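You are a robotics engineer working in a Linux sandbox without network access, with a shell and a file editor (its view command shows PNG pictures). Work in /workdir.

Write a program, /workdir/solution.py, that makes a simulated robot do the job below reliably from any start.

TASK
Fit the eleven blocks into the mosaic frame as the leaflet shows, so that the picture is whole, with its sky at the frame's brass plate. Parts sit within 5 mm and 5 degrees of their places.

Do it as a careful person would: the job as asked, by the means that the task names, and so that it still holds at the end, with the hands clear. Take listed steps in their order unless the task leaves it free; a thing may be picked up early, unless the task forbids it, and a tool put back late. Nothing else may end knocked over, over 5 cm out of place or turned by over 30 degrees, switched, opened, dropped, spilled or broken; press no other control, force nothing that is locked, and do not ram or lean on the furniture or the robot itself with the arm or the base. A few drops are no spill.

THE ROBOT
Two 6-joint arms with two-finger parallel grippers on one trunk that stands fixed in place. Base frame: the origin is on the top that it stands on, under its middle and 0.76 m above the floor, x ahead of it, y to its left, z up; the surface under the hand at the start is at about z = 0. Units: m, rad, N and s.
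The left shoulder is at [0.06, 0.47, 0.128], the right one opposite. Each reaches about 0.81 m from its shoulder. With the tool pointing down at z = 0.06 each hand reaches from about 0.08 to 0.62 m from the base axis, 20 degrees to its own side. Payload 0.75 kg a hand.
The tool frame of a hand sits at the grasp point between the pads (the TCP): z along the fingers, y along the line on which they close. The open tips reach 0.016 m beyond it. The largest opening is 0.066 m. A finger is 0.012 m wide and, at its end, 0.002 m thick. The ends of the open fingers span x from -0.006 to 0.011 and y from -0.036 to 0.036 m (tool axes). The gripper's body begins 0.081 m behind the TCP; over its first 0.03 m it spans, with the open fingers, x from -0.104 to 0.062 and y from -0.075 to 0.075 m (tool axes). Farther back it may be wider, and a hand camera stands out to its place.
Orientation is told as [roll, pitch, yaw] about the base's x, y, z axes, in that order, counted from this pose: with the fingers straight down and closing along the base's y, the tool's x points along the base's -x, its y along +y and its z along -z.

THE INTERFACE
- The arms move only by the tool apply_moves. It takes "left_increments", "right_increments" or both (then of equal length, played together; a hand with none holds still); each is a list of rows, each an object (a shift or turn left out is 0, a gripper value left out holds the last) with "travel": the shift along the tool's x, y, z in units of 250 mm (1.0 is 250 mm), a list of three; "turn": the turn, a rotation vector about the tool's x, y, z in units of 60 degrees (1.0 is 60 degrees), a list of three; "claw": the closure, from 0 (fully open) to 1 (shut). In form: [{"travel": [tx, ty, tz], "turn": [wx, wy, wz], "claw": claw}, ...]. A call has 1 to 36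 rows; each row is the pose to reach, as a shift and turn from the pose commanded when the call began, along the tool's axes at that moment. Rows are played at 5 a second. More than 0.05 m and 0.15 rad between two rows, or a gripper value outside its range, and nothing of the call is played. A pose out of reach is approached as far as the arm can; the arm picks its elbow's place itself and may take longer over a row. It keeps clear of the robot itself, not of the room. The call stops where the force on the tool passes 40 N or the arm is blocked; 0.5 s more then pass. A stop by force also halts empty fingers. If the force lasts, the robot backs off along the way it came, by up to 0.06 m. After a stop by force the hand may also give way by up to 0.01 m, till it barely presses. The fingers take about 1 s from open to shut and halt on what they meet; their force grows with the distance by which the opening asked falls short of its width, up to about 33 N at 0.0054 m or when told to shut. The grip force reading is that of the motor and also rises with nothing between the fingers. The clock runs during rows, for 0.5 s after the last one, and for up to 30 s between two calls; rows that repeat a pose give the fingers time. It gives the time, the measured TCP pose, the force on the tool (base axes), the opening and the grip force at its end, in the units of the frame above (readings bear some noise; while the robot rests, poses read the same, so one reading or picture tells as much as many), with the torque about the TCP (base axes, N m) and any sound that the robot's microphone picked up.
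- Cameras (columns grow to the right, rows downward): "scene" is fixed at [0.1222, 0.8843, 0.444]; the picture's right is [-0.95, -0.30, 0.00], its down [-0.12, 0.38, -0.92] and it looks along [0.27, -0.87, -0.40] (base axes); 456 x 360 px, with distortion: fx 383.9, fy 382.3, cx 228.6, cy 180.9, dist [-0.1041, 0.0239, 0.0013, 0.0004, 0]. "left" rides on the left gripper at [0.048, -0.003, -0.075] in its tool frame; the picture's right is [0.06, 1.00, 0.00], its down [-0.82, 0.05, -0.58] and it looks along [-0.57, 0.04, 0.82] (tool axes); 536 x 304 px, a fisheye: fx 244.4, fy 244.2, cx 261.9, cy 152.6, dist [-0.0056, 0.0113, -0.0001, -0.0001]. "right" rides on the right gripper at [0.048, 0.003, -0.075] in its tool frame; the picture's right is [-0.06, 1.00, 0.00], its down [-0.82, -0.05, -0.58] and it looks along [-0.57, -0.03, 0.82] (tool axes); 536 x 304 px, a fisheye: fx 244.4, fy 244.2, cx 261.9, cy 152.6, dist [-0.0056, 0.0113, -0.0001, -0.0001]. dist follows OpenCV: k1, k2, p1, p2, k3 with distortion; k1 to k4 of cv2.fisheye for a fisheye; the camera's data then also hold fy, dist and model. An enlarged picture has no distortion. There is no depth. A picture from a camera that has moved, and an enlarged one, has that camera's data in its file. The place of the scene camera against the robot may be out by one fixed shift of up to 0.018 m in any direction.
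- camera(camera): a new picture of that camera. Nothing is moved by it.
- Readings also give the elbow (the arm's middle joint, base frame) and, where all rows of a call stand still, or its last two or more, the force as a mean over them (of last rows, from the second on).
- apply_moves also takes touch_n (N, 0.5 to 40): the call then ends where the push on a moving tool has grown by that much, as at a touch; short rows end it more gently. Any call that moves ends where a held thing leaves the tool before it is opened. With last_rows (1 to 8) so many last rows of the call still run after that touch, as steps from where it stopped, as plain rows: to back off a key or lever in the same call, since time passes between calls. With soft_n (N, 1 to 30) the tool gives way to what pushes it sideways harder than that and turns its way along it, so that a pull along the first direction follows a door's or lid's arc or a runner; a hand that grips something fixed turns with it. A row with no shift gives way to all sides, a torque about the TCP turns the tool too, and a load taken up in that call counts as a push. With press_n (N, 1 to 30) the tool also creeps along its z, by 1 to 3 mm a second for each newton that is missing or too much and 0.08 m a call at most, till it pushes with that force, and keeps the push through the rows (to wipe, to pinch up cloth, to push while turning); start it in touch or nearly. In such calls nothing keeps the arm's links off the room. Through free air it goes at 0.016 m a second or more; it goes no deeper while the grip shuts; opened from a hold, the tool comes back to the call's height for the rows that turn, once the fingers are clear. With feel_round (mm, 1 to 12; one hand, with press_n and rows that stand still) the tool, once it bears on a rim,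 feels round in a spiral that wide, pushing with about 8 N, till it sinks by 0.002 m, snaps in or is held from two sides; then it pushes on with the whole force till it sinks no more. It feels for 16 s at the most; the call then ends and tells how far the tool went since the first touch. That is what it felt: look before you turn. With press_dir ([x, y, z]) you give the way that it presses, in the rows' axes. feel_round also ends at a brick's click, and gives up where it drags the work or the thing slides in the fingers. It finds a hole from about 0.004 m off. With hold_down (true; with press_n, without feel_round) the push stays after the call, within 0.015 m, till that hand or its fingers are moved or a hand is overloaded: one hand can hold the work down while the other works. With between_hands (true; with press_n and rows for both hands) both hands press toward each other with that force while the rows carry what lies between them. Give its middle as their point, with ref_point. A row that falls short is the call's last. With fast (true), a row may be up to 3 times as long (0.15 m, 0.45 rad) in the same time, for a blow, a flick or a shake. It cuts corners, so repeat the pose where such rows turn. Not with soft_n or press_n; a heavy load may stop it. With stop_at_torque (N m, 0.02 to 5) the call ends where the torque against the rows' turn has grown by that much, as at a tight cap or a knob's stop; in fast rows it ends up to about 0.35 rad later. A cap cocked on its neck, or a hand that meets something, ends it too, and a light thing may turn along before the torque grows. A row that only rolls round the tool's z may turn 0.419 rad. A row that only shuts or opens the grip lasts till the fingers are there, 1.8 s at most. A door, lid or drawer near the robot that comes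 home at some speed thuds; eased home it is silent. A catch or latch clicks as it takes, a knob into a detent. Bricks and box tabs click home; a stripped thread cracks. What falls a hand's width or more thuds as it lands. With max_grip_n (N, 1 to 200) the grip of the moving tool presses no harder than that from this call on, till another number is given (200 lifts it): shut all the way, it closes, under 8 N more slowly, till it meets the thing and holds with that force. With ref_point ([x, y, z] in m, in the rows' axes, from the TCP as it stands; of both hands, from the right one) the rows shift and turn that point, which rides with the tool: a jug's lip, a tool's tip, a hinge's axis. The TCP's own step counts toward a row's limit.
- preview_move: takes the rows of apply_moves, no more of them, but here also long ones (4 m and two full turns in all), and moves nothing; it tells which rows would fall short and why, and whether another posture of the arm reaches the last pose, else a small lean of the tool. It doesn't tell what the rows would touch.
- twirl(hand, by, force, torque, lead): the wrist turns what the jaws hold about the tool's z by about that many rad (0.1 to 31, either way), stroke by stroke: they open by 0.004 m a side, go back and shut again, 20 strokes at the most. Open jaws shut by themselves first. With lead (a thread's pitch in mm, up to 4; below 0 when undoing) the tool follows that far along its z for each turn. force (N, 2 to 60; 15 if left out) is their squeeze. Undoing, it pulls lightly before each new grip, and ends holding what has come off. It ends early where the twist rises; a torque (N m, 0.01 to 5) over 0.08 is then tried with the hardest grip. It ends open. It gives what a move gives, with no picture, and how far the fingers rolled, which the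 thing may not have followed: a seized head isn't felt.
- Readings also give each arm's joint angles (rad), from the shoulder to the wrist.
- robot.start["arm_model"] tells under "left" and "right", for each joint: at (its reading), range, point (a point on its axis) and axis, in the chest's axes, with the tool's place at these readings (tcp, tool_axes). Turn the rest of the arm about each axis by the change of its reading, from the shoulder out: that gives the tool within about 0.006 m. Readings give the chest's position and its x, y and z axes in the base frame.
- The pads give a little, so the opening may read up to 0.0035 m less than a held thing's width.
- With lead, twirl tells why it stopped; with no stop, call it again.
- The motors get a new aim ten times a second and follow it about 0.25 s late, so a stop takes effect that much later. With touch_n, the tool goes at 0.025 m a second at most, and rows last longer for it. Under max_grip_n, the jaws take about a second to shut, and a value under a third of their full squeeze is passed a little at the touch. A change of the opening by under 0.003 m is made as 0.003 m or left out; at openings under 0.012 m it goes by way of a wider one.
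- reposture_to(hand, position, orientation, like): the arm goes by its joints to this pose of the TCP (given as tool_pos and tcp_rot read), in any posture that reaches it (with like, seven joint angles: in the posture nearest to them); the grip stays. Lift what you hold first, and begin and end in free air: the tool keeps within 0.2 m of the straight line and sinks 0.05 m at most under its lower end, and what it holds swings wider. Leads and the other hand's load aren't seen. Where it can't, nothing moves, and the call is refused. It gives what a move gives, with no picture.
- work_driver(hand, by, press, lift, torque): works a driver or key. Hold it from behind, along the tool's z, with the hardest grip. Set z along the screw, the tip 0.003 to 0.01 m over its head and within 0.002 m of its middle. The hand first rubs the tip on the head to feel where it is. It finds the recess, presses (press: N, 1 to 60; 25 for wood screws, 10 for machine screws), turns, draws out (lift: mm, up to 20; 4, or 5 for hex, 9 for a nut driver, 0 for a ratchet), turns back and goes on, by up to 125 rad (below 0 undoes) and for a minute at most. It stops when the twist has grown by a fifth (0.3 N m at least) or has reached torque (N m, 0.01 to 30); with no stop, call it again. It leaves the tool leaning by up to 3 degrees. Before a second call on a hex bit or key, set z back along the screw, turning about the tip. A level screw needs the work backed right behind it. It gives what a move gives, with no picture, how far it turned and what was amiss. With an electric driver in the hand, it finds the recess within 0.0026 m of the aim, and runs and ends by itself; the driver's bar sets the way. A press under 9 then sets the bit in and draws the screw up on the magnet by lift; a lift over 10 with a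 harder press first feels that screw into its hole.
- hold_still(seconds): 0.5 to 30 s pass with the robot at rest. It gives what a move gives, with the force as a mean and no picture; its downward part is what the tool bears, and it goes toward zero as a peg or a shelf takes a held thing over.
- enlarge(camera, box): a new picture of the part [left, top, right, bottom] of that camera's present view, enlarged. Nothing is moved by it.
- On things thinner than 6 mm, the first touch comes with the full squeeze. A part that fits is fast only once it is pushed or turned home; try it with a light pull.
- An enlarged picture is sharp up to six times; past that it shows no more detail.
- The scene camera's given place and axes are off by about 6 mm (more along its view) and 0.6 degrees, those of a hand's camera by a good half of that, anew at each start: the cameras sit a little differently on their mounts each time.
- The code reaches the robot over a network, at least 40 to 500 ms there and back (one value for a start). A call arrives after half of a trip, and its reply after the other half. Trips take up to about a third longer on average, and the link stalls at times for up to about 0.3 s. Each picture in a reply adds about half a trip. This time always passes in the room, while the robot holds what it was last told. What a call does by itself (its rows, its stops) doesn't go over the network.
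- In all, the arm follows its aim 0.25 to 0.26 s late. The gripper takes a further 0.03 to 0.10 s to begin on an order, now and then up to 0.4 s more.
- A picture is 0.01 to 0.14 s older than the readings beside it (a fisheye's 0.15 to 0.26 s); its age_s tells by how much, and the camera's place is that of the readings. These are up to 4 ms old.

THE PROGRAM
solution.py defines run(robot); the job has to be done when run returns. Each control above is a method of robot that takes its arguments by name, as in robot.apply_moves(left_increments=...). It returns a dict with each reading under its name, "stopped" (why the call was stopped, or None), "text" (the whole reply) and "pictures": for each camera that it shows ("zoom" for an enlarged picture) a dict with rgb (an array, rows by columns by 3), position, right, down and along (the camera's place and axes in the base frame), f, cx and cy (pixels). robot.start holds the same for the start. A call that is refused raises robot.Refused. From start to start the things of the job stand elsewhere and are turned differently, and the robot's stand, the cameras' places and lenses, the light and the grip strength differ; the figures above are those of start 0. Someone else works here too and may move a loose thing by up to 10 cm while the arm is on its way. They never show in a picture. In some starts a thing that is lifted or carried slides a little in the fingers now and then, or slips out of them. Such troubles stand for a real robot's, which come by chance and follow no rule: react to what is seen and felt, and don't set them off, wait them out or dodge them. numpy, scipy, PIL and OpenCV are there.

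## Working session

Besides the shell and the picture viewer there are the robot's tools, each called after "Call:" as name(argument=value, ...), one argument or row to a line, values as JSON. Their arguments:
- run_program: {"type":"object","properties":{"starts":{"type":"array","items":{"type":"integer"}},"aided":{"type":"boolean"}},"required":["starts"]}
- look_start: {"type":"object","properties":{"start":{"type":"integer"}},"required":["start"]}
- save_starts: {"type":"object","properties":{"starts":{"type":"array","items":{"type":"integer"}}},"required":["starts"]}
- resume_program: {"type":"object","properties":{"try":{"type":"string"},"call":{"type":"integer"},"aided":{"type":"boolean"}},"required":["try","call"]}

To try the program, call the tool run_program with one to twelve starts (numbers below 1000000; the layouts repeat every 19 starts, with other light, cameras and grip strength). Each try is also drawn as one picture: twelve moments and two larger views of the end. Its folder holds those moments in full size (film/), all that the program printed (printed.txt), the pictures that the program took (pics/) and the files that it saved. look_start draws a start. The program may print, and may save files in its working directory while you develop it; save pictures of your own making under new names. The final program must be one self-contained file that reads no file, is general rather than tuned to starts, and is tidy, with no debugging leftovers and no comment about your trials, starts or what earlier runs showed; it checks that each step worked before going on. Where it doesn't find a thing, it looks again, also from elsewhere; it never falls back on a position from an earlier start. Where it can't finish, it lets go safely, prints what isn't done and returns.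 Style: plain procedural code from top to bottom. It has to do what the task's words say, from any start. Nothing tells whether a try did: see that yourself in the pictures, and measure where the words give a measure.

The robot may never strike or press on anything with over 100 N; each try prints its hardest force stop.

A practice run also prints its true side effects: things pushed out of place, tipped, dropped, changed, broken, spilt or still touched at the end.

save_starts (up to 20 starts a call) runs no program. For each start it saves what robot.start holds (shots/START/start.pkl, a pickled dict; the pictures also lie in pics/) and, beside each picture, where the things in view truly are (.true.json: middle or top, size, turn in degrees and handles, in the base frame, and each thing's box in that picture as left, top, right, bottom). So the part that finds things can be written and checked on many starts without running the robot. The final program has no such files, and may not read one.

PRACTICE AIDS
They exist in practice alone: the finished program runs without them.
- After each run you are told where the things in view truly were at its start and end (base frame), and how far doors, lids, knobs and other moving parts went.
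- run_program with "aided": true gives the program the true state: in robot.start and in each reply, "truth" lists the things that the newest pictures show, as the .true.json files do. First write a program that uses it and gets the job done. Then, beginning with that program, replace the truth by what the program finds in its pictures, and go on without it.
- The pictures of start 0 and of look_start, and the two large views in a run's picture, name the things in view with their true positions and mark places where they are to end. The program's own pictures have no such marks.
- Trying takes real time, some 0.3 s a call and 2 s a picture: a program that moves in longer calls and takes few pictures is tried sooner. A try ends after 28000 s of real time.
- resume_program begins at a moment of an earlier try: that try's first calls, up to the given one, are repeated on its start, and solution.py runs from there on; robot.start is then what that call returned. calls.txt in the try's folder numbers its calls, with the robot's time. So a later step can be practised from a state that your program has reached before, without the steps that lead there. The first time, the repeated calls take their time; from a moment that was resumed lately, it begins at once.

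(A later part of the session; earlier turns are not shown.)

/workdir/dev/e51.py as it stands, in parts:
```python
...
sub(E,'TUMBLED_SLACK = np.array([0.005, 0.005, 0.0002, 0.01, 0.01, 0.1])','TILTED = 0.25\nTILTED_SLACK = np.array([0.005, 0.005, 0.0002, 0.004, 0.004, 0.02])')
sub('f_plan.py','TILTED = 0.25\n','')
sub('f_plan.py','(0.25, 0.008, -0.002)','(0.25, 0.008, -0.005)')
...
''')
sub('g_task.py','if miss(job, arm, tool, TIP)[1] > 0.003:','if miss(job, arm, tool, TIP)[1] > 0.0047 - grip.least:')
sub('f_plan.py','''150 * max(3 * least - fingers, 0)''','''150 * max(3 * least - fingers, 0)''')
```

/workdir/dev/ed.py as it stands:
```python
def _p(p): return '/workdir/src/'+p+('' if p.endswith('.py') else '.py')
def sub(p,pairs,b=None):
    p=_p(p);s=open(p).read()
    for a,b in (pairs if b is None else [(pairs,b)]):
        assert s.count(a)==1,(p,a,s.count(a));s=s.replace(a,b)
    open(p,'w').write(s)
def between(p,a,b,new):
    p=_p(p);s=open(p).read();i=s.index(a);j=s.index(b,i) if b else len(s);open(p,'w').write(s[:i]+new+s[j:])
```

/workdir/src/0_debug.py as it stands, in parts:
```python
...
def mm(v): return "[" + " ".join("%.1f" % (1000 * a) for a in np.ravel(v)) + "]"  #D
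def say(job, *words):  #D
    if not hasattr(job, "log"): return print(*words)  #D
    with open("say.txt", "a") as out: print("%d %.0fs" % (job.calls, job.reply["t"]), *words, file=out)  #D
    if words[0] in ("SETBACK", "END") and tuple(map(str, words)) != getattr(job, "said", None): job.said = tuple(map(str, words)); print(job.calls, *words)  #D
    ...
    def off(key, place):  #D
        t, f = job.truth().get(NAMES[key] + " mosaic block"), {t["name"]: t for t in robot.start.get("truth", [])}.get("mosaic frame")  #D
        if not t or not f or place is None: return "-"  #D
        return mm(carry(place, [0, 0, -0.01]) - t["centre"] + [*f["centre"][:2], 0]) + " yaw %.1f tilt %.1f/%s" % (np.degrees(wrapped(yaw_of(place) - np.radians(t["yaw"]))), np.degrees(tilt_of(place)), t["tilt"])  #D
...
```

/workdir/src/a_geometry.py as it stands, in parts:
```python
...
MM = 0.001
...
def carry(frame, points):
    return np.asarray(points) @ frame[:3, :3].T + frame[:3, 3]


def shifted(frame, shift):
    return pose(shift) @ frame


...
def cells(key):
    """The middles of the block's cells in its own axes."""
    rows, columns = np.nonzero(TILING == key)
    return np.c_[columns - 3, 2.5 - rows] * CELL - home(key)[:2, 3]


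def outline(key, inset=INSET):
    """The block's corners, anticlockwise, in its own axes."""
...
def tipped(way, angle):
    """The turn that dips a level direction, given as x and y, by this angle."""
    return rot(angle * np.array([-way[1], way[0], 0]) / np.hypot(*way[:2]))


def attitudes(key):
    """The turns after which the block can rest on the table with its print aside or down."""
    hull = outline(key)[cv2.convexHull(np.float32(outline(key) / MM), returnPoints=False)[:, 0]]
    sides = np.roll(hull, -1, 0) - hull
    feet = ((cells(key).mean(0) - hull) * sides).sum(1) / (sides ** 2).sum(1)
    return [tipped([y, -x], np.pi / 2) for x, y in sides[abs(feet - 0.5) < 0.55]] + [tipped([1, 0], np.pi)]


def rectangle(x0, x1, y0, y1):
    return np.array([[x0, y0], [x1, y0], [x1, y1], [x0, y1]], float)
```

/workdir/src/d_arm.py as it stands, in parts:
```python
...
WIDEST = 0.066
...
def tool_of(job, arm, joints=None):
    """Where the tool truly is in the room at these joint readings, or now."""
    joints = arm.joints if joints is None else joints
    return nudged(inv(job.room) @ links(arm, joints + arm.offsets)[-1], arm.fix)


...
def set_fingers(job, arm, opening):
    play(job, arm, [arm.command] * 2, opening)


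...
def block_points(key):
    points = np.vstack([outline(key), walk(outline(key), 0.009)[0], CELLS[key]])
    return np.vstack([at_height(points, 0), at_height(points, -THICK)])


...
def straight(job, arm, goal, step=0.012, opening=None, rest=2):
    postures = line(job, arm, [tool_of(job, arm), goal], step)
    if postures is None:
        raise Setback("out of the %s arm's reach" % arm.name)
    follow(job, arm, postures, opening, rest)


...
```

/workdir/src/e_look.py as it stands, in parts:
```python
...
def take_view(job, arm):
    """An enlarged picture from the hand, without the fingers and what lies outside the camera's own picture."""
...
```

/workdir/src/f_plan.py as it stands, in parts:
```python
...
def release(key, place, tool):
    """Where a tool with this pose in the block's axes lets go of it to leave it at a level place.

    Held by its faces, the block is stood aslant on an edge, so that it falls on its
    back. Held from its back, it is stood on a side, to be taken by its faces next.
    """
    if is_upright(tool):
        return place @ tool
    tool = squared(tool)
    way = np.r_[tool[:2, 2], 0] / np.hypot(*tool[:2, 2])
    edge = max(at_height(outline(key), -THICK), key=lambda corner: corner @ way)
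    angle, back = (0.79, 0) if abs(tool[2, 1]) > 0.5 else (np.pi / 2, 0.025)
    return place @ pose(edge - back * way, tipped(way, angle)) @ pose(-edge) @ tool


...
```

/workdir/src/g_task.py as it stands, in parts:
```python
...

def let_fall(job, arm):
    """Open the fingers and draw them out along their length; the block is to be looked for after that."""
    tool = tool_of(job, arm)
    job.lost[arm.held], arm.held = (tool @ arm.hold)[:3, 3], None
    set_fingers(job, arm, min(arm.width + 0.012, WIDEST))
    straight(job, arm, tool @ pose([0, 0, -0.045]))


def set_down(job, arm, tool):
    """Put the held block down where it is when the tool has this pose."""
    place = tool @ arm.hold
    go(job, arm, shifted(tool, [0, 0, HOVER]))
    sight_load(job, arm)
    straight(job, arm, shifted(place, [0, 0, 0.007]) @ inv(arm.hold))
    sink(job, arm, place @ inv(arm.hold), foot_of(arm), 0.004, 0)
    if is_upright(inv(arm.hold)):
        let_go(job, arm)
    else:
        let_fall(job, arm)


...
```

Call:
run_program(
  starts=[115,134,153,172],
  aided=true,
)

```text
start 115: the program ran to its end; ended at 334 s after 123 calls; force stops 0; side effects: none; picture: runs/033_start115/film.png
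truly, at the start (base frame, m): square mosaic block middle [0.279, -0.428, 0.015], turned 165.0 degrees; short mosaic block middle [0.365, -0.362, 0.019], turned -102.0 degrees; middling mosaic block middle [0.479, -0.317, 0.015], turned 0.0 degrees; corner mosaic block middle [0.267, -0.269, 0.019], turned -126.0 degrees; hook mosaic block middle [0.292, -0.185, 0.019], turned -89.0 degrees; tee mosaic block middle [0.419, 0.17, 0.019], turned 95.0 degrees; notched mosaic block middle [0.275, 0.28, 0.019], turned -67.0 degrees; thick mosaic block middle [0.431, -0.208, 0.019], turned 72.0 degrees; long mosaic block middle [0.269, 0.395, 0.019], turned 45.0 degrees; zigzag mosaic block middle [0.275, 0.176, 0.019], turned -65.0 degrees; boot mosaic block middle [0.408, 0.273, 0.019], turned 90.0 degrees; drying box door middle [0.501, -0.226, 0.127], turned to -0.0 degrees (shut 0.0, open 110.0); mosaic frame middle [0.35, 0.0, 0.021], turned -90.0 degrees; mosaic leaflet middle [0.555, 0.18, 0.143], turned -90.0 degrees; mosaic work board middle [0.35, 0.0, 0.008], turned -90.0 degrees; drying box knob middle [0.494, -0.404, 0.08], turned to -35.0 degrees (shut -35.0, open 35.0)
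truly, at the end (base frame, m): square mosaic block middle [0.279, -0.428, 0.015], turned 165.0 degrees; short mosaic block middle [0.365, -0.362, 0.019], turned -102.0 degrees; middling mosaic block middle [0.479, -0.317, 0.015], turned 0.0 degrees; corner mosaic block middle [0.267, -0.269, 0.019], turned -126.0 degrees; hook mosaic block middle [0.292, -0.185, 0.019], turned -89.0 degrees; tee mosaic block middle [0.419, 0.17, 0.019], turned 95.0 degrees; notched mosaic block middle [0.275, 0.28, 0.019], turned -67.0 degrees; thick mosaic block middle [0.431, -0.208, 0.019], turned 72.0 degrees; long mosaic block middle [0.269, 0.395, 0.019], turned 45.0 degrees; zigzag mosaic block middle [0.275, 0.176, 0.019], turned -65.0 degrees; boot mosaic block middle [0.408, 0.273, 0.019], turned 90.0 degrees; paint cup middle [0.42, 0.45, 0.03], turned -90.0 degrees; drying box plug middle [0.42, -0.598, 0.16], turned 180.0 degrees; drying box knob middle [0.494, -0.404, 0.08], turned to -35.0 degrees (shut -35.0, open 35.0); drying box door middle [0.501, -0.226, 0.127], turned to -0.0 degrees (shut 0.0, open 110.0); glue bowl middle [0.42, 0.565, 0.021], turned -90.0 degrees
truly, parts that move: drying box door turns from 0 (shut) to 110 (open) degrees: -0 at the start, -0 to -0 on the way, -0 at the end; drying box knob turns from -35 (shut) to 35 (open) degrees: -35 at the start, -35 to -35 on the way, -35 at the end
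98 SETBACK the middling block lies differently than was thought
110 SETBACK the middling block is not where it was
Not done: the picture was not seen whole. Blocks not in place: square, short, middling, corner, tee, hook, thick, notched, zigzag, long, boot. Last trouble: the middling block is not where it was.
123 END  worst 0.0 mm 0.0 deg

start 134: the program ran to its end; ended at 126 s after 46 calls; force stops 0; side effects: none; picture: runs/033_start134/film.png
truly, at the start (base frame, m): square mosaic block middle [0.279, -0.428, 0.015], turned 165.0 degrees; short mosaic block middle [0.365, -0.362, 0.019], turned -102.0 degrees; middling mosaic block middle [0.479, -0.317, 0.015], turned 0.0 degrees; corner mosaic block middle [0.267, -0.269, 0.019], turned -126.0 degrees; hook mosaic block middle [0.292, -0.185, 0.019], turned -89.0 degrees; tee mosaic block middle [0.419, 0.17, 0.019], turned 95.0 degrees; notched mosaic block middle [0.275, 0.28, 0.019], turned -67.0 degrees; thick mosaic block middle [0.431, -0.208, 0.019], turned 72.0 degrees; long mosaic block middle [0.269, 0.395, 0.019], turned 45.0 degrees; zigzag mosaic block middle [0.275, 0.176, 0.019], turned -65.0 degrees; boot mosaic block middle [0.408, 0.273, 0.019], turned 90.0 degrees; mosaic leaflet middle [0.555, 0.18, 0.143], turned -90.0 degrees; drying box door middle [0.501, -0.226, 0.127], turned to -0.0 degrees (shut 0.0, open 110.0); mosaic frame middle [0.35, 0.0, 0.021], turned -90.0 degrees; mosaic work board middle [0.35, 0.0, 0.008], turned -90.0 degrees; paint cup middle [0.42, 0.45, 0.03], turned -90.0 degrees
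truly, at the end (base frame, m): square mosaic block middle [0.279, -0.428, 0.015], turned 165.0 degrees; short mosaic block middle [0.365, -0.362, 0.019], turned -102.0 degrees; middling mosaic block middle [0.479, -0.317, 0.015], turned 0.0 degrees; corner mosaic block middle [0.267, -0.269, 0.019], turned -126.0 degrees; hook mosaic block middle [0.292, -0.185, 0.019], turned -89.0 degrees; tee mosaic block middle [0.419, 0.17, 0.019], turned 95.0 degrees; notched mosaic block middle [0.275, 0.28, 0.019], turned -67.0 degrees; thick mosaic block middle [0.431, -0.208, 0.019], turned 72.0 degrees; long mosaic block middle [0.269, 0.395, 0.019], turned 45.0 degrees; zigzag mosaic block middle [0.275, 0.176, 0.019], turned -65.0 degrees; boot mosaic block middle [0.408, 0.273, 0.019], turned 90.0 degrees; paint cup middle [0.42, 0.45, 0.03], turned -90.0 degrees; drying box plug middle [0.42, -0.598, 0.16], turned 180.0 degrees; drying box knob middle [0.494, -0.404, 0.08], turned to -35.0 degrees (shut -35.0, open 35.0); drying box door middle [0.501, -0.226, 0.127], turned to -0.0 degrees (shut 0.0, open 110.0); glue bowl middle [0.42, 0.565, 0.021], turned -90.0 degrees
truly, parts that move: drying box door turns from 0 (shut) to 110 (open) degrees: -0 at the start, -0 to -0 on the way, -0 at the end; drying box knob turns from -35 (shut) to 35 (open) degrees: -35 at the start, -35 to -35 on the way, -35 at the end
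Not done: the picture was not seen whole. Blocks not in place: square, short, middling, corner, tee, hook, thick, notched, zigzag, long, boot. Last trouble: none.
46 END  worst 0.0 mm 0.0 deg

start 153: the program ran to its end; ended at 627 s after 234 calls; force stops 0; side effects: none; picture: runs/033_start153/film.png
truly, at the start (base frame, m): square mosaic block middle [0.279, -0.428, 0.015], turned 165.0 degrees; short mosaic block middle [0.365, -0.362, 0.019], turned -102.0 degrees; middling mosaic block middle [0.479, -0.317, 0.015], turned 0.0 degrees; corner mosaic block middle [0.267, -0.269, 0.019], turned -126.0 degrees; hook mosaic block middle [0.292, -0.185, 0.019], turned -89.0 degrees; tee mosaic block middle [0.419, 0.17, 0.019], turned 95.0 degrees; notched mosaic block middle [0.275, 0.28, 0.019], turned -67.0 degrees; thick mosaic block middle [0.431, -0.208, 0.019], turned 72.0 degrees; long mosaic block middle [0.269, 0.395, 0.019], turned 45.0 degrees; zigzag mosaic block middle [0.275, 0.176, 0.019], turned -65.0 degrees; boot mosaic block middle [0.408, 0.273, 0.019], turned 90.0 degrees; mosaic leaflet middle [0.555, 0.18, 0.143], turned -90.0 degrees; drying box door middle [0.501, -0.226, 0.127], turned to -0.0 degrees (shut 0.0, open 110.0); mosaic frame middle [0.35, 0.0, 0.021], turned -90.0 degrees; mosaic work board middle [0.35, 0.0, 0.008], turned -90.0 degrees; paint cup middle [0.42, 0.45, 0.03], turned -90.0 degrees
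truly, at the end (base frame, m): square mosaic block middle [0.279, -0.428, 0.015], turned 165.0 degrees; short mosaic block middle [0.366, -0.362, 0.019], turned -102.0 degrees; middling mosaic block middle [0.168, 0.097, 0.014], turned -94.0 degrees; corner mosaic block middle [0.331, -0.248, 0.019], turned 146.0 degrees; hook mosaic block middle [0.296, -0.178, 0.019], turned -93.0 degrees; tee mosaic block middle [0.419, 0.17, 0.019], turned 95.0 degrees; notched mosaic block middle [0.275, 0.28, 0.019], turned -67.0 degrees; thick mosaic block middle [0.432, -0.208, 0.019], turned 72.0 degrees; long mosaic block middle [0.269, 0.395, 0.019], turned 45.0 degrees; zigzag mosaic block middle [0.275, 0.176, 0.019], turned -65.0 degrees; boot mosaic block middle [0.408, 0.273, 0.019], turned 90.0 degrees; paint cup middle [0.42, 0.45, 0.03], turned -90.0 degrees; drying box plug middle [0.42, -0.598, 0.16], turned 180.0 degrees; drying box knob middle [0.494, -0.404, 0.08], turned to -35.0 degrees (shut -35.0, open 35.0); drying box door middle [0.501, -0.226, 0.127], turned to 0.0 degrees (shut 0.0, open 110.0); glue bowl middle [0.42, 0.565, 0.021], turned -90.0 degrees
truly, parts that move: drying box door turns from 0 (shut) to 110 (open) degrees: -0 at the start, -0 to -0 on the way, 0 at the end; drying box knob turns from -35 (shut) to 35 (open) degrees: -35 at the start, -35 to -35 on the way, -35 at the end
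96 SETBACK the middling block lies differently than was thought
110 SETBACK no clear way for the right arm
Not done: the picture was not seen whole. Blocks not in place: square, short, middling, corner, tee, hook, thick, notched, zigzag, long, boot. Last trouble: no clear way for the right arm.
234 END  worst 0.0 mm 0.0 deg

start 172: the program ran to its end; ended at 378 s after 150 calls; force stops 0; side effects: none; picture: runs/033_start172/film.png
truly, at the start (base frame, m): square mosaic block middle [0.279, -0.428, 0.015], turned 165.0 degrees; short mosaic block middle [0.365, -0.362, 0.019], turned -102.0 degrees; middling mosaic block middle [0.479, -0.317, 0.015], turned 0.0 degrees; corner mosaic block middle [0.267, -0.269, 0.019], turned -126.0 degrees; hook mosaic block middle [0.292, -0.185, 0.019], turned -89.0 degrees; tee mosaic block middle [0.419, 0.17, 0.019], turned 95.0 degrees; notched mosaic block middle [0.275, 0.28, 0.019], turned -67.0 degrees; thick mosaic block middle [0.431, -0.208, 0.019], turned 72.0 degrees; long mosaic block middle [0.269, 0.395, 0.019], turned 45.0 degrees; zigzag mosaic block middle [0.275, 0.176, 0.019], turned -65.0 degrees; boot mosaic block middle [0.408, 0.273, 0.019], turned 90.0 degrees; drying box door middle [0.501, -0.226, 0.127], turned to -0.0 degrees (shut 0.0, open 110.0); mosaic frame middle [0.35, 0.0, 0.021], turned -90.0 degrees; mosaic work board middle [0.35, 0.0, 0.008], turned -90.0 degrees; mosaic leaflet middle [0.555, 0.18, 0.143], turned -90.0 degrees; drying box knob middle [0.494, -0.404, 0.08], turned to -35.0 degrees (shut -35.0, open 35.0)
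truly, at the end (base frame, m): square mosaic block middle [0.279, -0.428, 0.015], turned 165.0 degrees; short mosaic block middle [0.364, -0.363, 0.019], turned -103.0 degrees; middling mosaic block middle [0.166, -0.035, 0.014], turned 96.0 degrees; corner mosaic block middle [0.233, -0.239, 0.019], turned 173.0 degrees; hook mosaic block middle [0.292, -0.185, 0.019], turned -89.0 degrees; tee mosaic block middle [0.419, 0.17, 0.019], turned 95.0 degrees; notched mosaic block middle [0.275, 0.28, 0.019], turned -67.0 degrees; thick mosaic block middle [0.431, -0.208, 0.019], turned 72.0 degrees; long mosaic block middle [0.269, 0.395, 0.019], turned 45.0 degrees; zigzag mosaic block middle [0.275, 0.176, 0.019], turned -65.0 degrees; boot mosaic block middle [0.408, 0.273, 0.019], turned 90.0 degrees; paint cup middle [0.42, 0.45, 0.03], turned -90.0 degrees; drying box plug middle [0.42, -0.598, 0.16], turned 180.0 degrees; drying box knob middle [0.494, -0.404, 0.08], turned to -35.0 degrees (shut -35.0, open 35.0); drying box door middle [0.501, -0.226, 0.127], turned to -0.0 degrees (shut 0.0, open 110.0); glue bowl middle [0.42, 0.565, 0.021], turned -90.0 degrees
truly, parts that move: drying box door turns from 0 (shut) to 110 (open) degrees: -0 at the start, -0 to -0 on the way, -0 at the end; drying box knob turns from -35 (shut) to 35 (open) degrees: -35 at the start, -35 to -35 on the way, -35 at the end
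46 SETBACK the middling block lies differently than was thought
Not done: the picture was not seen whole. Blocks not in place: square, short, middling, corner, tee, hook, thick, notched, zigzag, long, boot. Last trouble: the middling block lies differently than was thought.
150 END  worst 0.0 mm 0.0 deg
```

```bash
cd /workdir; for s in 115 134 153 172; do echo == $s; grep -v "found [^m]\|frame\|mount\|calibrated" runs/033_start$s/say.txt | cut -c1-230; done
```

```text
== 115
25 64s doubtful c 0.6 off [1.2 -0.7 1.8] yaw -0.0 tilt 0.0/0
35 92s round m 4 0.56 [0.1 1.0 2.4] yaw 0.9 tilt 30.9/33;
35 92s doubtful m 0.56 off [0.1 1.0 2.4] yaw 0.9 tilt 30.9/33
94 228s plan m right cost 5.23 at [-5.0 28.1 -10.0] width 0.02 yaw 89 pitch 0 stage [-180.0 -120.0 20.0 0.0 0.0 2094.4]
98 242s   sight m 0.61 moved [8.7 4.3 -6.6 57.5 -17.5 61.0] off [9.0 5.5 -4.3] yaw 5.3 tilt 29.9/33
98 242s SETBACK the middling block lies differently than was thought
99 246s plan m right cost 5.44 at [-5.0 28.6 -10.0] width 0.02 yaw -97 pitch 0 stage [-180.0 -120.0 20.0 0.0 0.0 2094.4]
103 261s   sight m 0.53 moved [-6.4 -2.7 7.6 -50.6 -2.2 -74.0] off [2.6 2.7 3.3] yaw 0.3 tilt 29.7/33
105 264s   sight m 0.52 moved [-5.6 3.2 5.3 -14.7 24.7 -21.1] off [-3.3 5.9 8.7] yaw -1.2 tilt 31.1/33
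105 264s SETBACK the middling block lies differently than was thought
106 268s plan m right cost 4.4 at [-5.0 28.0 -10.0] width 0.02 yaw 90 pitch 0 stage [-180.0 -120.0 20.0 0.0 0.0 2094.4]
110 283s   sight m 0.47 moved [2.3 14.7 -4.9 37.6 -8.5 61.3] off [-0.9 20.7 3.7] yaw 2.9 tilt 30.7/33
110 283s SETBACK the middling block is not where it was
122 316s round m 4 0.64 [-3.2 0.1 -2.9] yaw 178.2 tilt 59.7/33; 0.63 [-2.8 0.2 -3.2] yaw -1.4 tilt 59.6/33; 0.57 [0.1 1.0 2.2] yaw 0.9 tilt 30.8/33;
122 316s found m 0.64 off [-3.2 0.1 -2.9] yaw 178.2 tilt 59.7/33
123 334s END  worst 0.0 mm 0.0 deg
== 134
35 86s round m 4 0.57 [1.3 -1.6 -0.9] yaw -1.2 tilt 28.9/33;
35 86s doubtful m 0.57 off [1.3 -1.6 -0.9] yaw -1.2 tilt 28.9/33
45 122s found m 0.63 off [-183.6 124.1 -3.5] yaw -89.2 tilt 0.0/33
46 126s END  worst 0.0 mm 0.0 deg
== 153
35 91s round m 4 0.55 [-2.3 1.0 1.2] yaw -0.2 tilt 30.1/33;
35 91s doubtful m 0.55 off [-2.3 1.0 1.2] yaw -0.2 tilt 30.1/33
92 221s plan m right cost 5.53 at [-5.0 27.9 -10.0] width 0.02 yaw 91 pitch 0 stage [-180.0 -60.0 20.0 0.0 0.0 2094.4]
96 235s   sight m 0.72 moved [6.0 2.0 -4.6 57.1 3.1 55.8] off [3.7 3.2 -3.4] yaw 3.9 tilt 30.3/33
96 235s SETBACK the middling block lies differently than was thought
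97 237s plan m right cost 5.34 at [-5.0 28.5 -10.0] width 0.02 yaw 85 pitch 0 stage [-180.0 -120.0 20.0 0.0 0.0 2094.4]
99 242s   sight m 0.72 moved [0.5 0.0 0.0 -0.0 -0.0 -0.1] off [4.2 3.2 -3.4] yaw 3.9 tilt 30.3/33
101 244s   sight m 0.65 moved [-0.9 -0.0 1.6 -44.7 11.5 -45.6] off [3.2 3.0 -1.8] yaw 0.6 tilt 30.9/33
101 244s       inch [2.3 1.8 -1.4 -48.2 14.4 -42.6] step [33.6 32.4 -27.9 34.6 76.3 0.0] [0.0 0.0 0.0 0.0 0.0 0.0]
102 247s       inch [1.1 -1.1 0.7 -15.1 32.2 1.1] step [-3.5 -0.0 0.0 -4.2 0.0 -8.7] [0.0 0.0 -0.0 0.0 0.0 0.0]
103 248s       inch [6.4 -1.3 -5.8 -6.7 30.7 -6.4] step [-20.2 23.6 -34.2 63.4 -17.4 -76.1] [-0.0 0.0 0.0 -0.0 0.0 -0.0]
104 250s       inch [2.0 -3.4 -6.5 -8.8 13.6 -4.3] step [-8.1 19.3 0.0 -27.0 0.0 23.5] [-0.0 0.0 -0.0 0.0 -0.0 -0.0]
105 251s       inch [-0.5 -4.4 -6.5 -9.9 26.0 -6.5] step [-7.1 12.9 0.0 11.8 0.0 -13.5] [-2.0 0.0 0.0 -0.0 0.0 0.0]
106 252s       inch [-0.6 -4.5 -6.5 -6.2 23.8 -9.7] step [-7.3 12.6 -0.0 13.4 0.0 -10.5] [-4.0 2.0 0.0 0.0 0.0 -0.0]
107 253s       inch [-1.3 -4.5 -6.2 -2.9 25.4 -6.9] step [-6.5 10.4 -0.0 22.9 0.0 -21.0] [-5.0 0.0 0.0 2.0 0.0 -2.0]
108 254s   at grip [1.4 4.5 6.3 -0.8 -23.2 9.0]
110 257s SETBACK no clear way for the right arm
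117 284s       inch [0.7 -3.1 -3.5 0.9 -4.0 -18.2] step [-8.9 9.8 0.0 1.7 0.0 0.0] [0.0 0.0 0.0 0.0 0.0 0.0]
118 286s       inch [0.3 -3.1 -3.6 -2.0 -0.8 -19.3] step [-8.0 8.7 -0.0 -1.9 0.0 5.1] [-2.0 0.0 0.0 0.0 0.0 0.0]
135 333s round m 4 0.71 [0.3 0.4 -1.3] yaw 0.3 tilt 92.6/90; 0.68 [0.2 0.4 -1.3] yaw -179.9 tilt 92.9/90; 0.68 [0.2 0.4 -1.3] yaw -180.0 tilt 92.9/90;
135 333s found m 0.71 off [0.3 0.4 -1.3] yaw 0.3 tilt 92.6/90
135 333s plan m right cost 2.9 at [-5.0 -0.0 -10.0] width 0.02 yaw 76 pitch 0 stage [-180.0 -120.0 20.0 0.0 0.0 2094.4]
138 361s   sight m 0.79 moved [1.7 -0.1 0.0 -0.1 0.1 6.0] off [2.1 0.3 -1.3] yaw 0.6 tilt 92.6/90
140 363s   sight m 0.6 moved [0.0 0.3 0.0 0.1 -0.1 -1.6] off [2.1 0.6 -1.2] yaw 0.5 tilt 92.6/90
140 363s       inch [-0.0 2.4 -3.5 -4.6 -1.1 2.7] step [8.0 10.8 -0.0 -10.3 -8.9 12.8] [0.0 0.0 0.0 0.0 0.0 0.0]
141 365s       inch [2.6 0.2 -7.5 -0.8 1.6 -1.1] step [-5.1 21.7 -0.0 0.0 -20.8 -1.9] [0.0 0.0 0.0 -0.0 -0.0 0.0]
142 366s       inch [-0.7 -0.4 -4.2 -3.1 7.8 -2.9] step [0.0 10.3 0.0 0.0 0.0 3.6] [-0.0 0.0 0.0 0.0 -0.0 -0.0]
143 368s   at grip [-0.5 -0.8 -1.4 -3.0 6.1 -2.3]
150 388s       inch [0.7 1.2 -4.4 11.4 2.5 0.4] step [0.0 18.4 -0.0 33.6 -1.8 -38.8] [0.0 0.0 0.0 0.0 0.0 0.0]
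151 390s       inch [-0.2 -0.7 -4.5 1.3 11.1 -4.0] step [0.0 14.2 0.0 9.5 0.0 -5.9] [0.0 0.0 0.0 0.0 -0.0 -0.0]
165 423s round m 4 0.77 [1.0 -0.0 -0.6] yaw -2.4 tilt 91.5/90; 0.77 [1.0 -0.0 -0.5] yaw -2.4 tilt 91.5/90; 0.76 [1.1 0.0 -0.6] yaw 176.2 tilt 91.4/90;
165 423s found m 0.77 off [1.0 -0.0 -0.6] yaw -2.4 tilt 91.5/90
165 423s plan m right cost 3.14 at [-5.0 -0.2 -10.0] width 0.02 yaw -73 pitch 0 stage [-180.0 -60.0 20.0 0.0 0.0 1570.8]
167 447s   sight m 0.84 moved [0.1 -0.1 0.1 -0.3 -0.0 5.3] off [1.1 -0.1 -0.5] yaw -2.1 tilt 91.5/90
169 449s   sight m 0.62 moved [-0.2 -0.0 0.0 -0.4 0.3 0.9] off [0.9 -0.1 -0.5] yaw -2.0 tilt 91.5/90
169 449s       inch [-0.8 1.0 -2.2 0.2 2.3 2.7] step [0.0 5.5 0.0 5.4 -5.3 -5.0] [0.0 0.0 0.0 0.0 0.0 0.0]
170 451s       inch [-1.2 -1.2 0.3 -10.8 0.7 4.5] step [1.6 0.0 0.0 0.0 7.3 0.0] [0.0 0.0 0.0 0.0 -0.0 -0.0]
171 452s       inch [-2.9 -1.8 -7.9 -6.4 0.5 3.4] step [6.8 20.1 0.0 -2.7 0.0 -2.1] [0.0 0.0 0.0 0.0 0.0 0.0]
172 453s       inch [-2.1 -0.2 -2.8 15.4 -1.8 -7.8] step [0.0 7.6 0.0 9.0 0.0 0.0] [0.0 0.0 0.0 -0.0 0.0 -0.0]
173 454s   at grip [0.8 -0.5 -0.4 -23.8 10.1 2.9]
177 463s       inch [-0.1 1.1 -4.5 7.0 -0.4 2.9] step [0.0 15.5 0.0 28.5 0.0 -36.3] [0.0 0.0 0.0 0.0 0.0 0.0]
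178 464s       inch [-0.6 0.1 -3.0 1.2 3.6 -2.5] step [0.0 9.2 0.0 10.7 0.0 -8.4] [0.0 0.0 0.0 0.0 0.0 -0.0]
189 492s round m 3 0.76 [0.3 1.0 -1.1] yaw -178.0 tilt 90.3/90; 0.76 [0.3 1.0 -1.1] yaw -178.1 tilt 90.3/90; 0.76 [0.3 1.0 -1.1] yaw -178.1 tilt 90.4/90;
189 492s found m 0.76 off [0.3 1.0 -1.1] yaw -178.0 tilt 90.3/90
189 492s plan m left cost 3.24 at [5.0 -0.1 -10.0] width 0.02 yaw 104 pitch 0 stage [-180.0 120.0 20.0 0.0 0.0 1047.2]
192 519s   sight m 0.78 moved [0.1 -0.9 -0.1 0.3 0.1 -2.2] off [0.4 0.1 -1.1] yaw -178.2 tilt 90.3/90
194 522s   sight m 0.57 moved [0.2 -0.3 -0.0 0.2 -0.3 -1.3] off [0.6 -0.2 -1.2] yaw -178.3 tilt 90.3/90
194 522s       inch [-0.5 -0.5 -1.9 -0.3 1.5 -2.3] step [0.0 3.9 -0.0 -3.4 -3.1 4.0] [0.0 0.0 0.0 0.0 0.0 0.0]
195 524s       inch [0.7 -0.7 3.3 -7.1 -4.0 -2.6] step [0.0 -6.8 0.0 2.1 0.0 2.0] [0.0 0.0 0.0 -0.0 -0.0 2.0]
196 525s       inch [0.7 -1.4 2.6 -5.2 -3.8 4.8] step [0.0 -5.2 0.0 0.0 -4.5 -4.8] [0.0 -0.0 0.0 0.0 0.0 0.0]
197 526s       inch [-3.4 -0.8 -8.4 0.6 7.7 -0.9] step [-4.1 17.0 0.0 -7.4 -7.5 5.1] [0.0 -0.0 0.0 0.0 -0.0 -0.0]
198 527s       inch [-1.5 1.1 -4.3 -0.9 2.5 5.6] step [0.0 8.8 0.0 -4.9 2.4 0.0] [-0.0 0.0 0.0 -0.0 -0.0 0.0]
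199 528s   at grip [0.2 -0.3 -0.2 9.0 5.1 -3.9]
204 541s       inch [-1.4 0.6 -4.5 -2.0 2.8 -0.3] step [0.0 14.4 -0.0 -6.2 3.7 10.4] [0.0 0.0 0.0 0.0 0.0 0.0]
218 577s round m 4 0.72 [1.2 -0.4 -1.4] yaw -179.9 tilt 92.2/90; 0.72 [1.1 -0.4 -1.3] yaw -0.4 tilt 92.2/90; 0.70 [1.3 0.3 -0.6] yaw -0.4 tilt 93.2/90;
218 577s found m 0.72 off [1.2 -0.4 -1.4] yaw -179.9 tilt 92.2/90
218 577s plan m left cost 3.02 at [5.0 -0.0 -10.0] width 0.02 yaw -105 pitch 0 stage [-180.0 120.0 20.0 0.0 0.0 1570.8]
220 602s   sight m 0.84 moved [-0.4 0.2 -0.0 -0.2 -0.0 -1.7] off [0.8 -0.2 -1.4] yaw 180.0 tilt 92.2/90
222 604s   sight m 0.6 moved [-0.1 -0.3 -0.0 -0.3 -0.4 -2.9] off [0.7 -0.5 -1.5] yaw 179.9 tilt 92.2/90
222 604s       inch [-0.3 1.6 -1.6 2.3 -1.1 -5.6] step [0.0 4.5 0.0 1.9 4.8 5.3] [0.0 0.0 0.0 0.0 0.0 0.0]
223 606s       inch [-0.3 -1.1 1.9 -11.2 -5.9 0.2] step [0.0 -5.0 -0.0 -2.7 -2.2 1.2] [0.0 0.0 0.0 0.0 0.0 0.0]
224 608s       inch [-2.1 0.4 -6.7 -11.2 -5.9 0.2] step [-5.4 -0.0 23.2 0.0 -34.8 0.0] [0.0 -0.0 0.0 -0.0 -2.0 0.0]
225 609s       inch [-1.8 3.0 -5.5 5.6 4.2 0.6] step [0.0 15.0 0.0 -2.7 7.5 2.9] [-0.0 0.0 0.0 0.0 -0.0 0.0]
226 610s   at grip [-0.4 -0.3 -0.8 15.8 10.1 -2.7]
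230 618s       inch [-0.9 0.7 -4.5 -4.4 -3.7 -3.4] step [0.0 14.1 0.0 -6.3 1.9 17.4] [0.0 0.0 0.0 0.0 0.0 0.0]
234 627s END  worst 0.0 mm 0.0 deg
== 172
35 85s round m 4 0.61 [0.2 -3.3 0.3] yaw -1.5 tilt 29.9/33;
35 85s found m 0.61 off [0.2 -3.3 0.3] yaw -1.5 tilt 29.9/33
43 114s plan m right cost 5.6 at [-5.0 27.7 -10.0] width 0.02 yaw 93 pitch 0 stage [-180.0 -120.0 20.0 0.0 0.0 2094.4]
46 125s   sight m 0.62 moved [9.3 8.0 -7.0 120.4 7.9 137.6] off [9.5 5.1 -6.7] yaw 8.2 tilt 30.5/33
46 125s SETBACK the middling block lies differently than was thought
47 128s plan m right cost 5.89 at [-4.9 28.9 -10.0] width 0.02 yaw -116 pitch 0 stage [-150.0 60.0 20.0 0.0 0.0 3141.6]
51 142s   sight m 0.69 moved [-8.9 -6.5 7.2 -100.2 63.2 -117.4] off [0.0 -1.6 0.8] yaw -0.2 tilt 34.0/33
51 142s SETBACK the middling block lies differently than was thought
52 145s plan m right cost 5.32 at [-5.0 14.0 -10.0] width 0.02 yaw 75 pitch 0 stage [-180.0 -240.0 20.0 0.0 0.0 2618.0]
56 159s   sight m 0.66 moved [0.8 1.0 0.0 -0.1 -1.3 6.6] off [0.8 -0.7 0.8] yaw 0.2 tilt 33.9/33
58 161s   sight m 0.65 moved [0.3 0.3 0.1 -0.2 -1.5 1.9] off [1.1 -0.4 0.9] yaw 0.3 tilt 33.8/33
58 161s       inch [2.9 -2.6 -2.4 -5.2 -2.5 1.5] step [-5.6 11.0 0.0 -24.2 0.0 15.5] [0.0 0.0 0.0 0.0 0.0 0.0]
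59 162s       inch [0.4 -0.8 0.4 2.0 3.6 -0.9] step [0.0 -0.0 0.0 -3.5 3.9 2.6] [-0.0 0.0 0.0 -0.0 0.0 0.0]
60 163s       inch [0.8 -0.6 0.9 3.5 1.2 -0.7] step [0.0 -0.0 -0.0 -7.7 3.3 7.1] [0.0 0.0 0.0 -2.0 0.0 2.0]
61 164s       inch [6.1 -2.7 -5.4 3.5 1.2 -0.7] step [-19.1 16.1 0.0 -31.9 -26.1 23.1] [0.0 0.0 0.0 -4.0 0.0 4.0]
62 165s       inch [3.6 -0.9 -2.7 0.7 -1.2 -0.5] step [-8.6 9.7 0.0 -25.3 -13.1 22.5] [-0.0 0.0 0.0 -0.0 -0.0 0.0]
63 166s       inch [0.1 -2.5 -2.6 -2.6 9.2 -10.4] step [-5.0 5.5 0.0 2.8 0.0 2.7] [-0.0 0.0 0.0 -0.0 -0.0 0.0]
64 167s       inch [-0.1 -2.5 -2.5 -6.0 7.8 -7.1] step [0.0 8.7 0.0 -6.4 9.9 8.6] [-0.0 2.0 0.0 0.0 0.0 2.0]
65 168s       inch [-0.5 -2.2 -2.7 4.4 16.8 -6.8] step [-9.4 -0.0 -0.0 21.2 -10.7 -17.7] [0.0 0.0 0.0 -0.0 0.0 0.0]
66 170s   at grip [0.5 2.2 2.4 0.1 -10.5 5.8]
71 182s       inch [-0.1 0.7 -4.3 10.7 -2.6 -0.7] step [0.0 21.1 0.0 9.0 -7.9 -22.7] [0.0 0.0 0.0 0.0 0.0 0.0]
72 183s       inch [-2.6 -1.5 -3.0 -2.3 13.2 -0.6] step [0.0 14.7 0.0 -3.5 5.1 1.3] [0.0 0.0 0.0 0.0 -0.0 -0.0]
86 214s round m 4 0.70 [0.7 -1.6 -1.7] yaw 0.3 tilt 89.6/90; 0.70 [0.7 -1.6 -1.7] yaw 0.3 tilt 89.6/90; 0.65 [0.7 -1.5 -1.6] yaw 177.1 tilt 91.8/90;
86 214s found m 0.7 off [0.7 -1.6 -1.7] yaw 0.3 tilt 89.6/90
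86 214s plan m right cost 3.04 at [-5.0 0.0 -10.0] width 0.02 yaw -75 pitch 0 stage [-210.0 -180.0 20.0 0.0 0.0 2094.4]
88 236s   sight m 0.88 moved [0.4 2.0 -0.0 0.1 -0.0 -4.0] off [1.1 0.4 -1.7] yaw 0.1 tilt 89.6/90
90 238s   sight m 0.76 moved [-0.2 0.2 -0.1 0.4 0.2 -1.2] off [0.9 0.5 -1.8] yaw 0.0 tilt 89.6/90
90 238s       inch [-0.6 -1.7 -2.7 -1.8 2.1 -9.2] step [0.0 10.2 -0.0 0.0 3.1 7.4] [0.0 0.0 0.0 0.0 0.0 0.0]
91 239s       inch [-1.1 -0.6 -7.9 16.8 -0.8 0.8] step [0.0 0.0 28.2 5.2 -47.8 -6.6] [0.0 0.0 0.0 0.0 0.0 0.0]
92 240s       inch [-0.8 -2.4 -5.0 -7.0 2.7 -3.7] step [0.0 18.9 0.0 0.0 0.0 2.3] [0.0 0.0 0.0 0.0 -0.0 -0.0]
93 242s   at grip [0.1 0.1 -0.8 -14.2 5.1 3.1]
97 249s       inch [0.3 1.0 -4.5 10.6 -3.7 2.4] step [0.0 18.2 -0.0 12.8 -7.0 -27.9] [0.0 0.0 0.0 0.0 0.0 0.0]
98 250s       inch [-1.3 -0.3 -4.2 -4.2 10.4 -5.6] step [0.0 18.0 0.0 7.4 0.0 -4.5] [0.0 0.0 0.0 0.0 -0.0 -0.0]
109 276s round m 3 0.75 [1.9 -1.4 -0.1] yaw -0.5 tilt 93.5/90; 0.75 [1.9 -1.4 -0.1] yaw -0.5 tilt 93.5/90; 0.73 [2.2 -2.2 -0.2] yaw -180.0 tilt 94.3/90;
109 276s found m 0.75 off [1.9 -1.4 -0.1] yaw -0.5 tilt 93.5/90
109 276s plan m right cost 3.74 at [-5.0 -0.1 -10.0] width 0.02 yaw -74 pitch 0 stage [-180.0 -120.0 20.0 0.0 0.0 1570.8]
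111 295s   sight m 0.67 moved [-0.1 0.8 0.1 0.3 0.2 -5.8] off [1.7 -0.7 -0.1] yaw -0.8 tilt 93.5/90
113 297s   sight m 0.65 moved [-0.1 0.3 0.0 0.8 1.3 2.2] off [1.6 -0.4 -0.1] yaw -0.6 tilt 93.4/90
113 297s       inch [-1.0 -0.0 -3.7 -0.5 6.1 2.4] step [0.0 12.3 -0.0 5.7 -2.8 -8.9] [0.0 0.0 0.0 0.0 0.0 0.0]
114 298s       inch [-2.9 0.9 -7.8 7.8 1.8 1.3] step [8.0 23.8 0.0 5.6 -13.5 -13.2] [0.0 0.0 0.0 2.0 -0.0 -2.0]
115 299s       inch [-0.8 -0.8 -3.9 12.4 -3.9 -10.9] step [0.0 11.9 0.0 2.5 -2.6 -1.2] [0.0 0.0 0.0 0.0 -0.0 -0.0]
116 300s   at grip [0.0 0.6 0.1 -19.2 9.9 11.2]
120 308s       inch [-1.1 0.8 -4.5 7.3 1.0 -0.1] step [0.0 18.0 -0.0 24.5 4.1 -29.7] [0.0 0.0 0.0 0.0 0.0 0.0]
121 309s       inch [-0.5 -0.3 -3.0 3.9 0.7 -1.7] step [0.0 9.5 -0.0 5.9 0.0 -7.7] [0.0 0.0 0.0 0.0 0.0 -0.0]
134 334s round m 4 0.71 [1.7 -1.4 -1.0] yaw -1.3 tilt 90.5/90; 0.70 [1.1 -1.8 0.6] yaw -0.6 tilt 90.2/90; 0.69 [1.2 -1.7 0.7] yaw 179.5 tilt 90.2/90;
134 334s found m 0.71 off [1.7 -1.4 -1.0] yaw -1.3 tilt 90.5/90
134 334s plan m right cost 3.0 at [-5.0 -0.1 -10.0] width 0.02 yaw -74 pitch 0 stage [-180.0 -60.0 20.0 0.0 0.0 1570.8]
136 356s   sight m 0.78 moved [0.2 0.3 -0.1 0.3 0.1 5.5] off [2.0 -1.1 -1.1] yaw -1.0 tilt 90.4/90
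138 358s   sight m 0.55 moved [-0.3 0.1 -0.1 0.5 0.6 -1.7] off [1.6 -1.0 -1.2] yaw -1.1 tilt 90.4/90
138 358s       inch [-1.5 -0.4 -3.9 0.4 2.4 3.5] step [0.0 10.4 -0.0 5.7 0.0 -8.6] [0.0 0.0 0.0 0.0 0.0 0.0]
139 360s       inch [-2.6 0.3 -8.4 6.2 -2.9 -1.8] step [6.9 20.3 0.0 0.0 -10.1 -4.8] [0.0 0.0 0.0 0.0 0.0 -0.0]
140 361s       inch [-0.2 -1.8 -4.9 11.3 -3.0 -14.1] step [0.0 0.0 18.4 -0.0 -23.7 5.6] [0.0 0.0 0.0 0.0 -0.0 -0.0]
141 362s   at grip [-0.0 -0.1 -0.6 -9.7 -3.2 5.3]
145 370s       inch [-1.8 0.7 -4.5 4.7 2.1 9.4] step [0.0 15.7 0.0 26.5 7.5 -36.3] [0.0 0.0 0.0 0.0 0.0 0.0]
146 371s       inch [-1.0 -1.9 -3.3 -7.8 3.1 3.0] step [0.0 5.4 0.0 -16.3 1.7 13.2] [0.0 0.0 0.0 0.0 0.0 -0.0]
150 378s END  worst 0.0 mm 0.0 deg
```

```bash
cd /workdir; ls runs/033_start172/ runs/033_start172/film; sed -n 90,105p runs/033_start172/calls.txt | cut -c1-200; cd dev; cat watch.py p1.py; python p1.py 033_start172 92 101
```

```text
runs/033_start172/:
calls.txt
film
film.png
log.pkl
pics
printed.txt
say.txt
solution.py

runs/033_start172/film:
00_0s.png
01_19s.png
02_31s.png
03_54s.png
04_94s.png
05_123s.png
06_145s.png
07_177s.png
08_236s.png
09_295s.png
10_330s.png
11_378s.png
90 238.1 s enlarge
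91 239.4 s apply_moves
92 240.5 s apply_moves
93 241.6 s apply_moves
94 243.0 s apply_moves
95 244.7 s apply_moves
96 247.8 s apply_moves
97 249.4 s apply_moves
98 250.4 s apply_moves
99 251.5 s apply_moves
100 252.7 s apply_moves
101 254.6 s apply_moves
102 258.4 s apply_moves
103 258.6 s enlarge
104 270.4 s apply_moves
105 270.5 s enlarge
s=open('/workdir/solution.py').read()
s=s.replace("for _ in range(4 * len(NAMES)):","for _ in range(0):").replace("persist(job, 6, draw_out, key)","persist(job, 1, draw_out, key)")
s=s.replace("    follow(job, arm, postures[1:])\n","""    for i in range(0, len(postures), 2):
        commands = [j - lag(arm, j, np.sign(postures[min(i + 2, len(postures) - 1)] - postures[max(i - 2, 0)])) for j in postures[i:i + 2]]
        play(job, arm, commands)
        if i < 36:
            lens = job.robot.start["pictures"]["scene"]; c = carry(inv(read_camera(lens)), carry(job.room, before)); u, v = c[:2] / c[2] * lens["f"] * 0.985 + [lens["cx"], lens["cy"]]
            r = job.robot.enlarge(camera="scene", box=[int(u - 30), int(v - 35), int(u + 30), int(v + 15)]); cv2.imwrite("s%02d.png" % i, r["pictures"]["zoom"]["rgb"][:, :, ::-1])
            t = job.truth().get(NAMES[key] + " mosaic block", {})
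            r = job.robot.enlarge(camera=arm.name, box=[200, 120, 330, 250]); cv2.imwrite("z%02d.png" % i, r["pictures"]["zoom"]["rgb"][:, :, ::-1])
            t = t or job.truth().get(NAMES[key] + " mosaic block", {})
            say(job, "W", i, mm(carry(tool_of(job, arm), move.contact)), round(np.degrees(tilt_of(tool_of(job, arm) @ pose(turn=DOWN)))), job.reply[arm.name + "_wrist_force"], t.get("centre"), t.get("tilt"), t.get("yaw"))
""")
open('/workdir/solution.py','w').write(s)
from lib import *
L=load(sys.argv[1])
c=0;M={}
for e in L:
    c+=1
    if e['tag']=='view': c=e['call']; M[c]=e
    else: M[c]=e
for k in range(int(sys.argv[2]),int(sys.argv[3])+1):
    e=M.get(k)
    if e and e['tag']=='move': print(k,e['t'],mm(e['command']),mm(carry(e['tool'],TIP)),e['force'],e['width'],e['text'][:300])
    elif e: print(k,'view',[(n[:4],t['centre'],t['tilt']) for n,t in e['truth'].items() if len(sys.argv)>4 and n.startswith(sys.argv[4])])
92 240.5 [1210.6 304.3 1945.8 -4.2 1125.0 181.6] [-199.3 -219.2 22.3] [0.4, 2.4, 2.6] 0.0349 
93 241.6 [1211.3 328.0 1933.6 -6.0 1129.8 185.5] [-200.0 -221.4 16.5] [-1.3, -5.2, 0.2] 0.0349 
94 243.0 [1211.3 328.0 1933.6 -6.0 1129.8 185.5] [-200.0 -221.3 16.5] [-1.7, -4.5, 0.9] 0.0189 
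95 244.7 [1210.4 246.9 1904.7 -7.3 1205.9 190.5] [-200.3 -221.6 43.3] [-1.0, 0.4, -5.4] 0.0189 
96 247.8 [853.3 182.2 2171.1 902.0 1010.8 -596.5] [-217.8 -172.2 63.4] [1.1, 1.0, 3.8] 0.0189 
97 249.4 [853.3 269.0 2200.1 966.3 948.0 -713.1] [-218.2 -172.6 35.3] [1.3, 1.1, 3.1] 0.0189 
98 250.4 [857.0 280.6 2192.9 975.4 938.2 -734.1] [-217.6 -172.5 31.3] [-2.1, -2.3, 2.4] 0.0189 
99 251.5 [856.1 294.4 2193.7 977.1 941.4 -736.2] [-219.2 -173.1 26.8] [-3.0, -3.2, 1.5] 0.0189 
100 252.7 [856.1 294.4 2193.7 977.1 941.4 -736.2] [-219.0 -172.6 27.0] [-2.1, -1.5, 2.6] 0.0309 
101 254.6 [737.3 185.1 2152.7 839.4 1080.6 -659.6] [-195.2 -194.3 59.1] [-0.1, -0.4, -5.6] 0.0309 
```

```bash
cd /workdir/dev; cat > e52.py <<'EOF'
from ed import *
between('a_geometry.py','def attitudes(','def rectangle(','''def standing_sides(key):
    """The outward directions, as x and y, of the sides on which the block can stand."""
    hull = outline(key)[cv2.convexHull(np.float32(outline(key) / MM), returnPoints=False)[:, 0]]
    sides = np.roll(hull, -1, 0) - hull
    feet = ((cells(key).mean(0) - hull) * sides).sum(1) / (sides ** 2).sum(1)
    return [np.array([y, -x]) / np.hypot(x, y) for x, y in sides[abs(feet - 0.5) < 0.55]]


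def attitudes(key):
    """The turns after which the block can rest on the table with its print aside or down."""
    return [tipped(way, np.pi / 2) for way in standing_sides(key)] + [tipped([1, 0], np.pi)]


''')
sub('f_plan.py','way = np.r_[tool[:2, 2], 0] / np.hypot(*tool[:2, 2])','way = np.r_[max(standing_sides(key), key=lambda side: side @ tool[:2, 2]), 0]')
between('g_task.py','def let_fall(','def set_down(','''def let_fall(job, arm):
    """Open the fingers and draw them away behind the block, which is then to be looked for."""
    key, tool = arm.held, tool_of(job, arm)
    place = tool @ arm.hold
    take_view(job, arm); say(job, "  before", mm(carry(place, block_points(key))[:, 2].min()), job.off(key, place))  #D
    job.lost[key], arm.held = place[:3, 3], None
    set_fingers(job, arm, min(arm.width + 0.012, WIDEST))
    take_view(job, arm); say(job, "  opened", job.off(key, place))  #D
    straight(job, arm, shifted(tool, [*-0.03 * place[:2, 2], 0.008]))
    take_view(job, arm); say(job, "  drawn", job.off(key, place))  #D
    straight(job, arm, shifted(tool_of(job, arm), [0, 0, 0.025]))


''')
EOF
python e52.py; python sv.py 033_start115 25 27 29 31 33 35 98 103 105 110; grep -n "round\|doubt" ../runs/033_start1*/say.txt | head -0
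```

```text
(no output)
```

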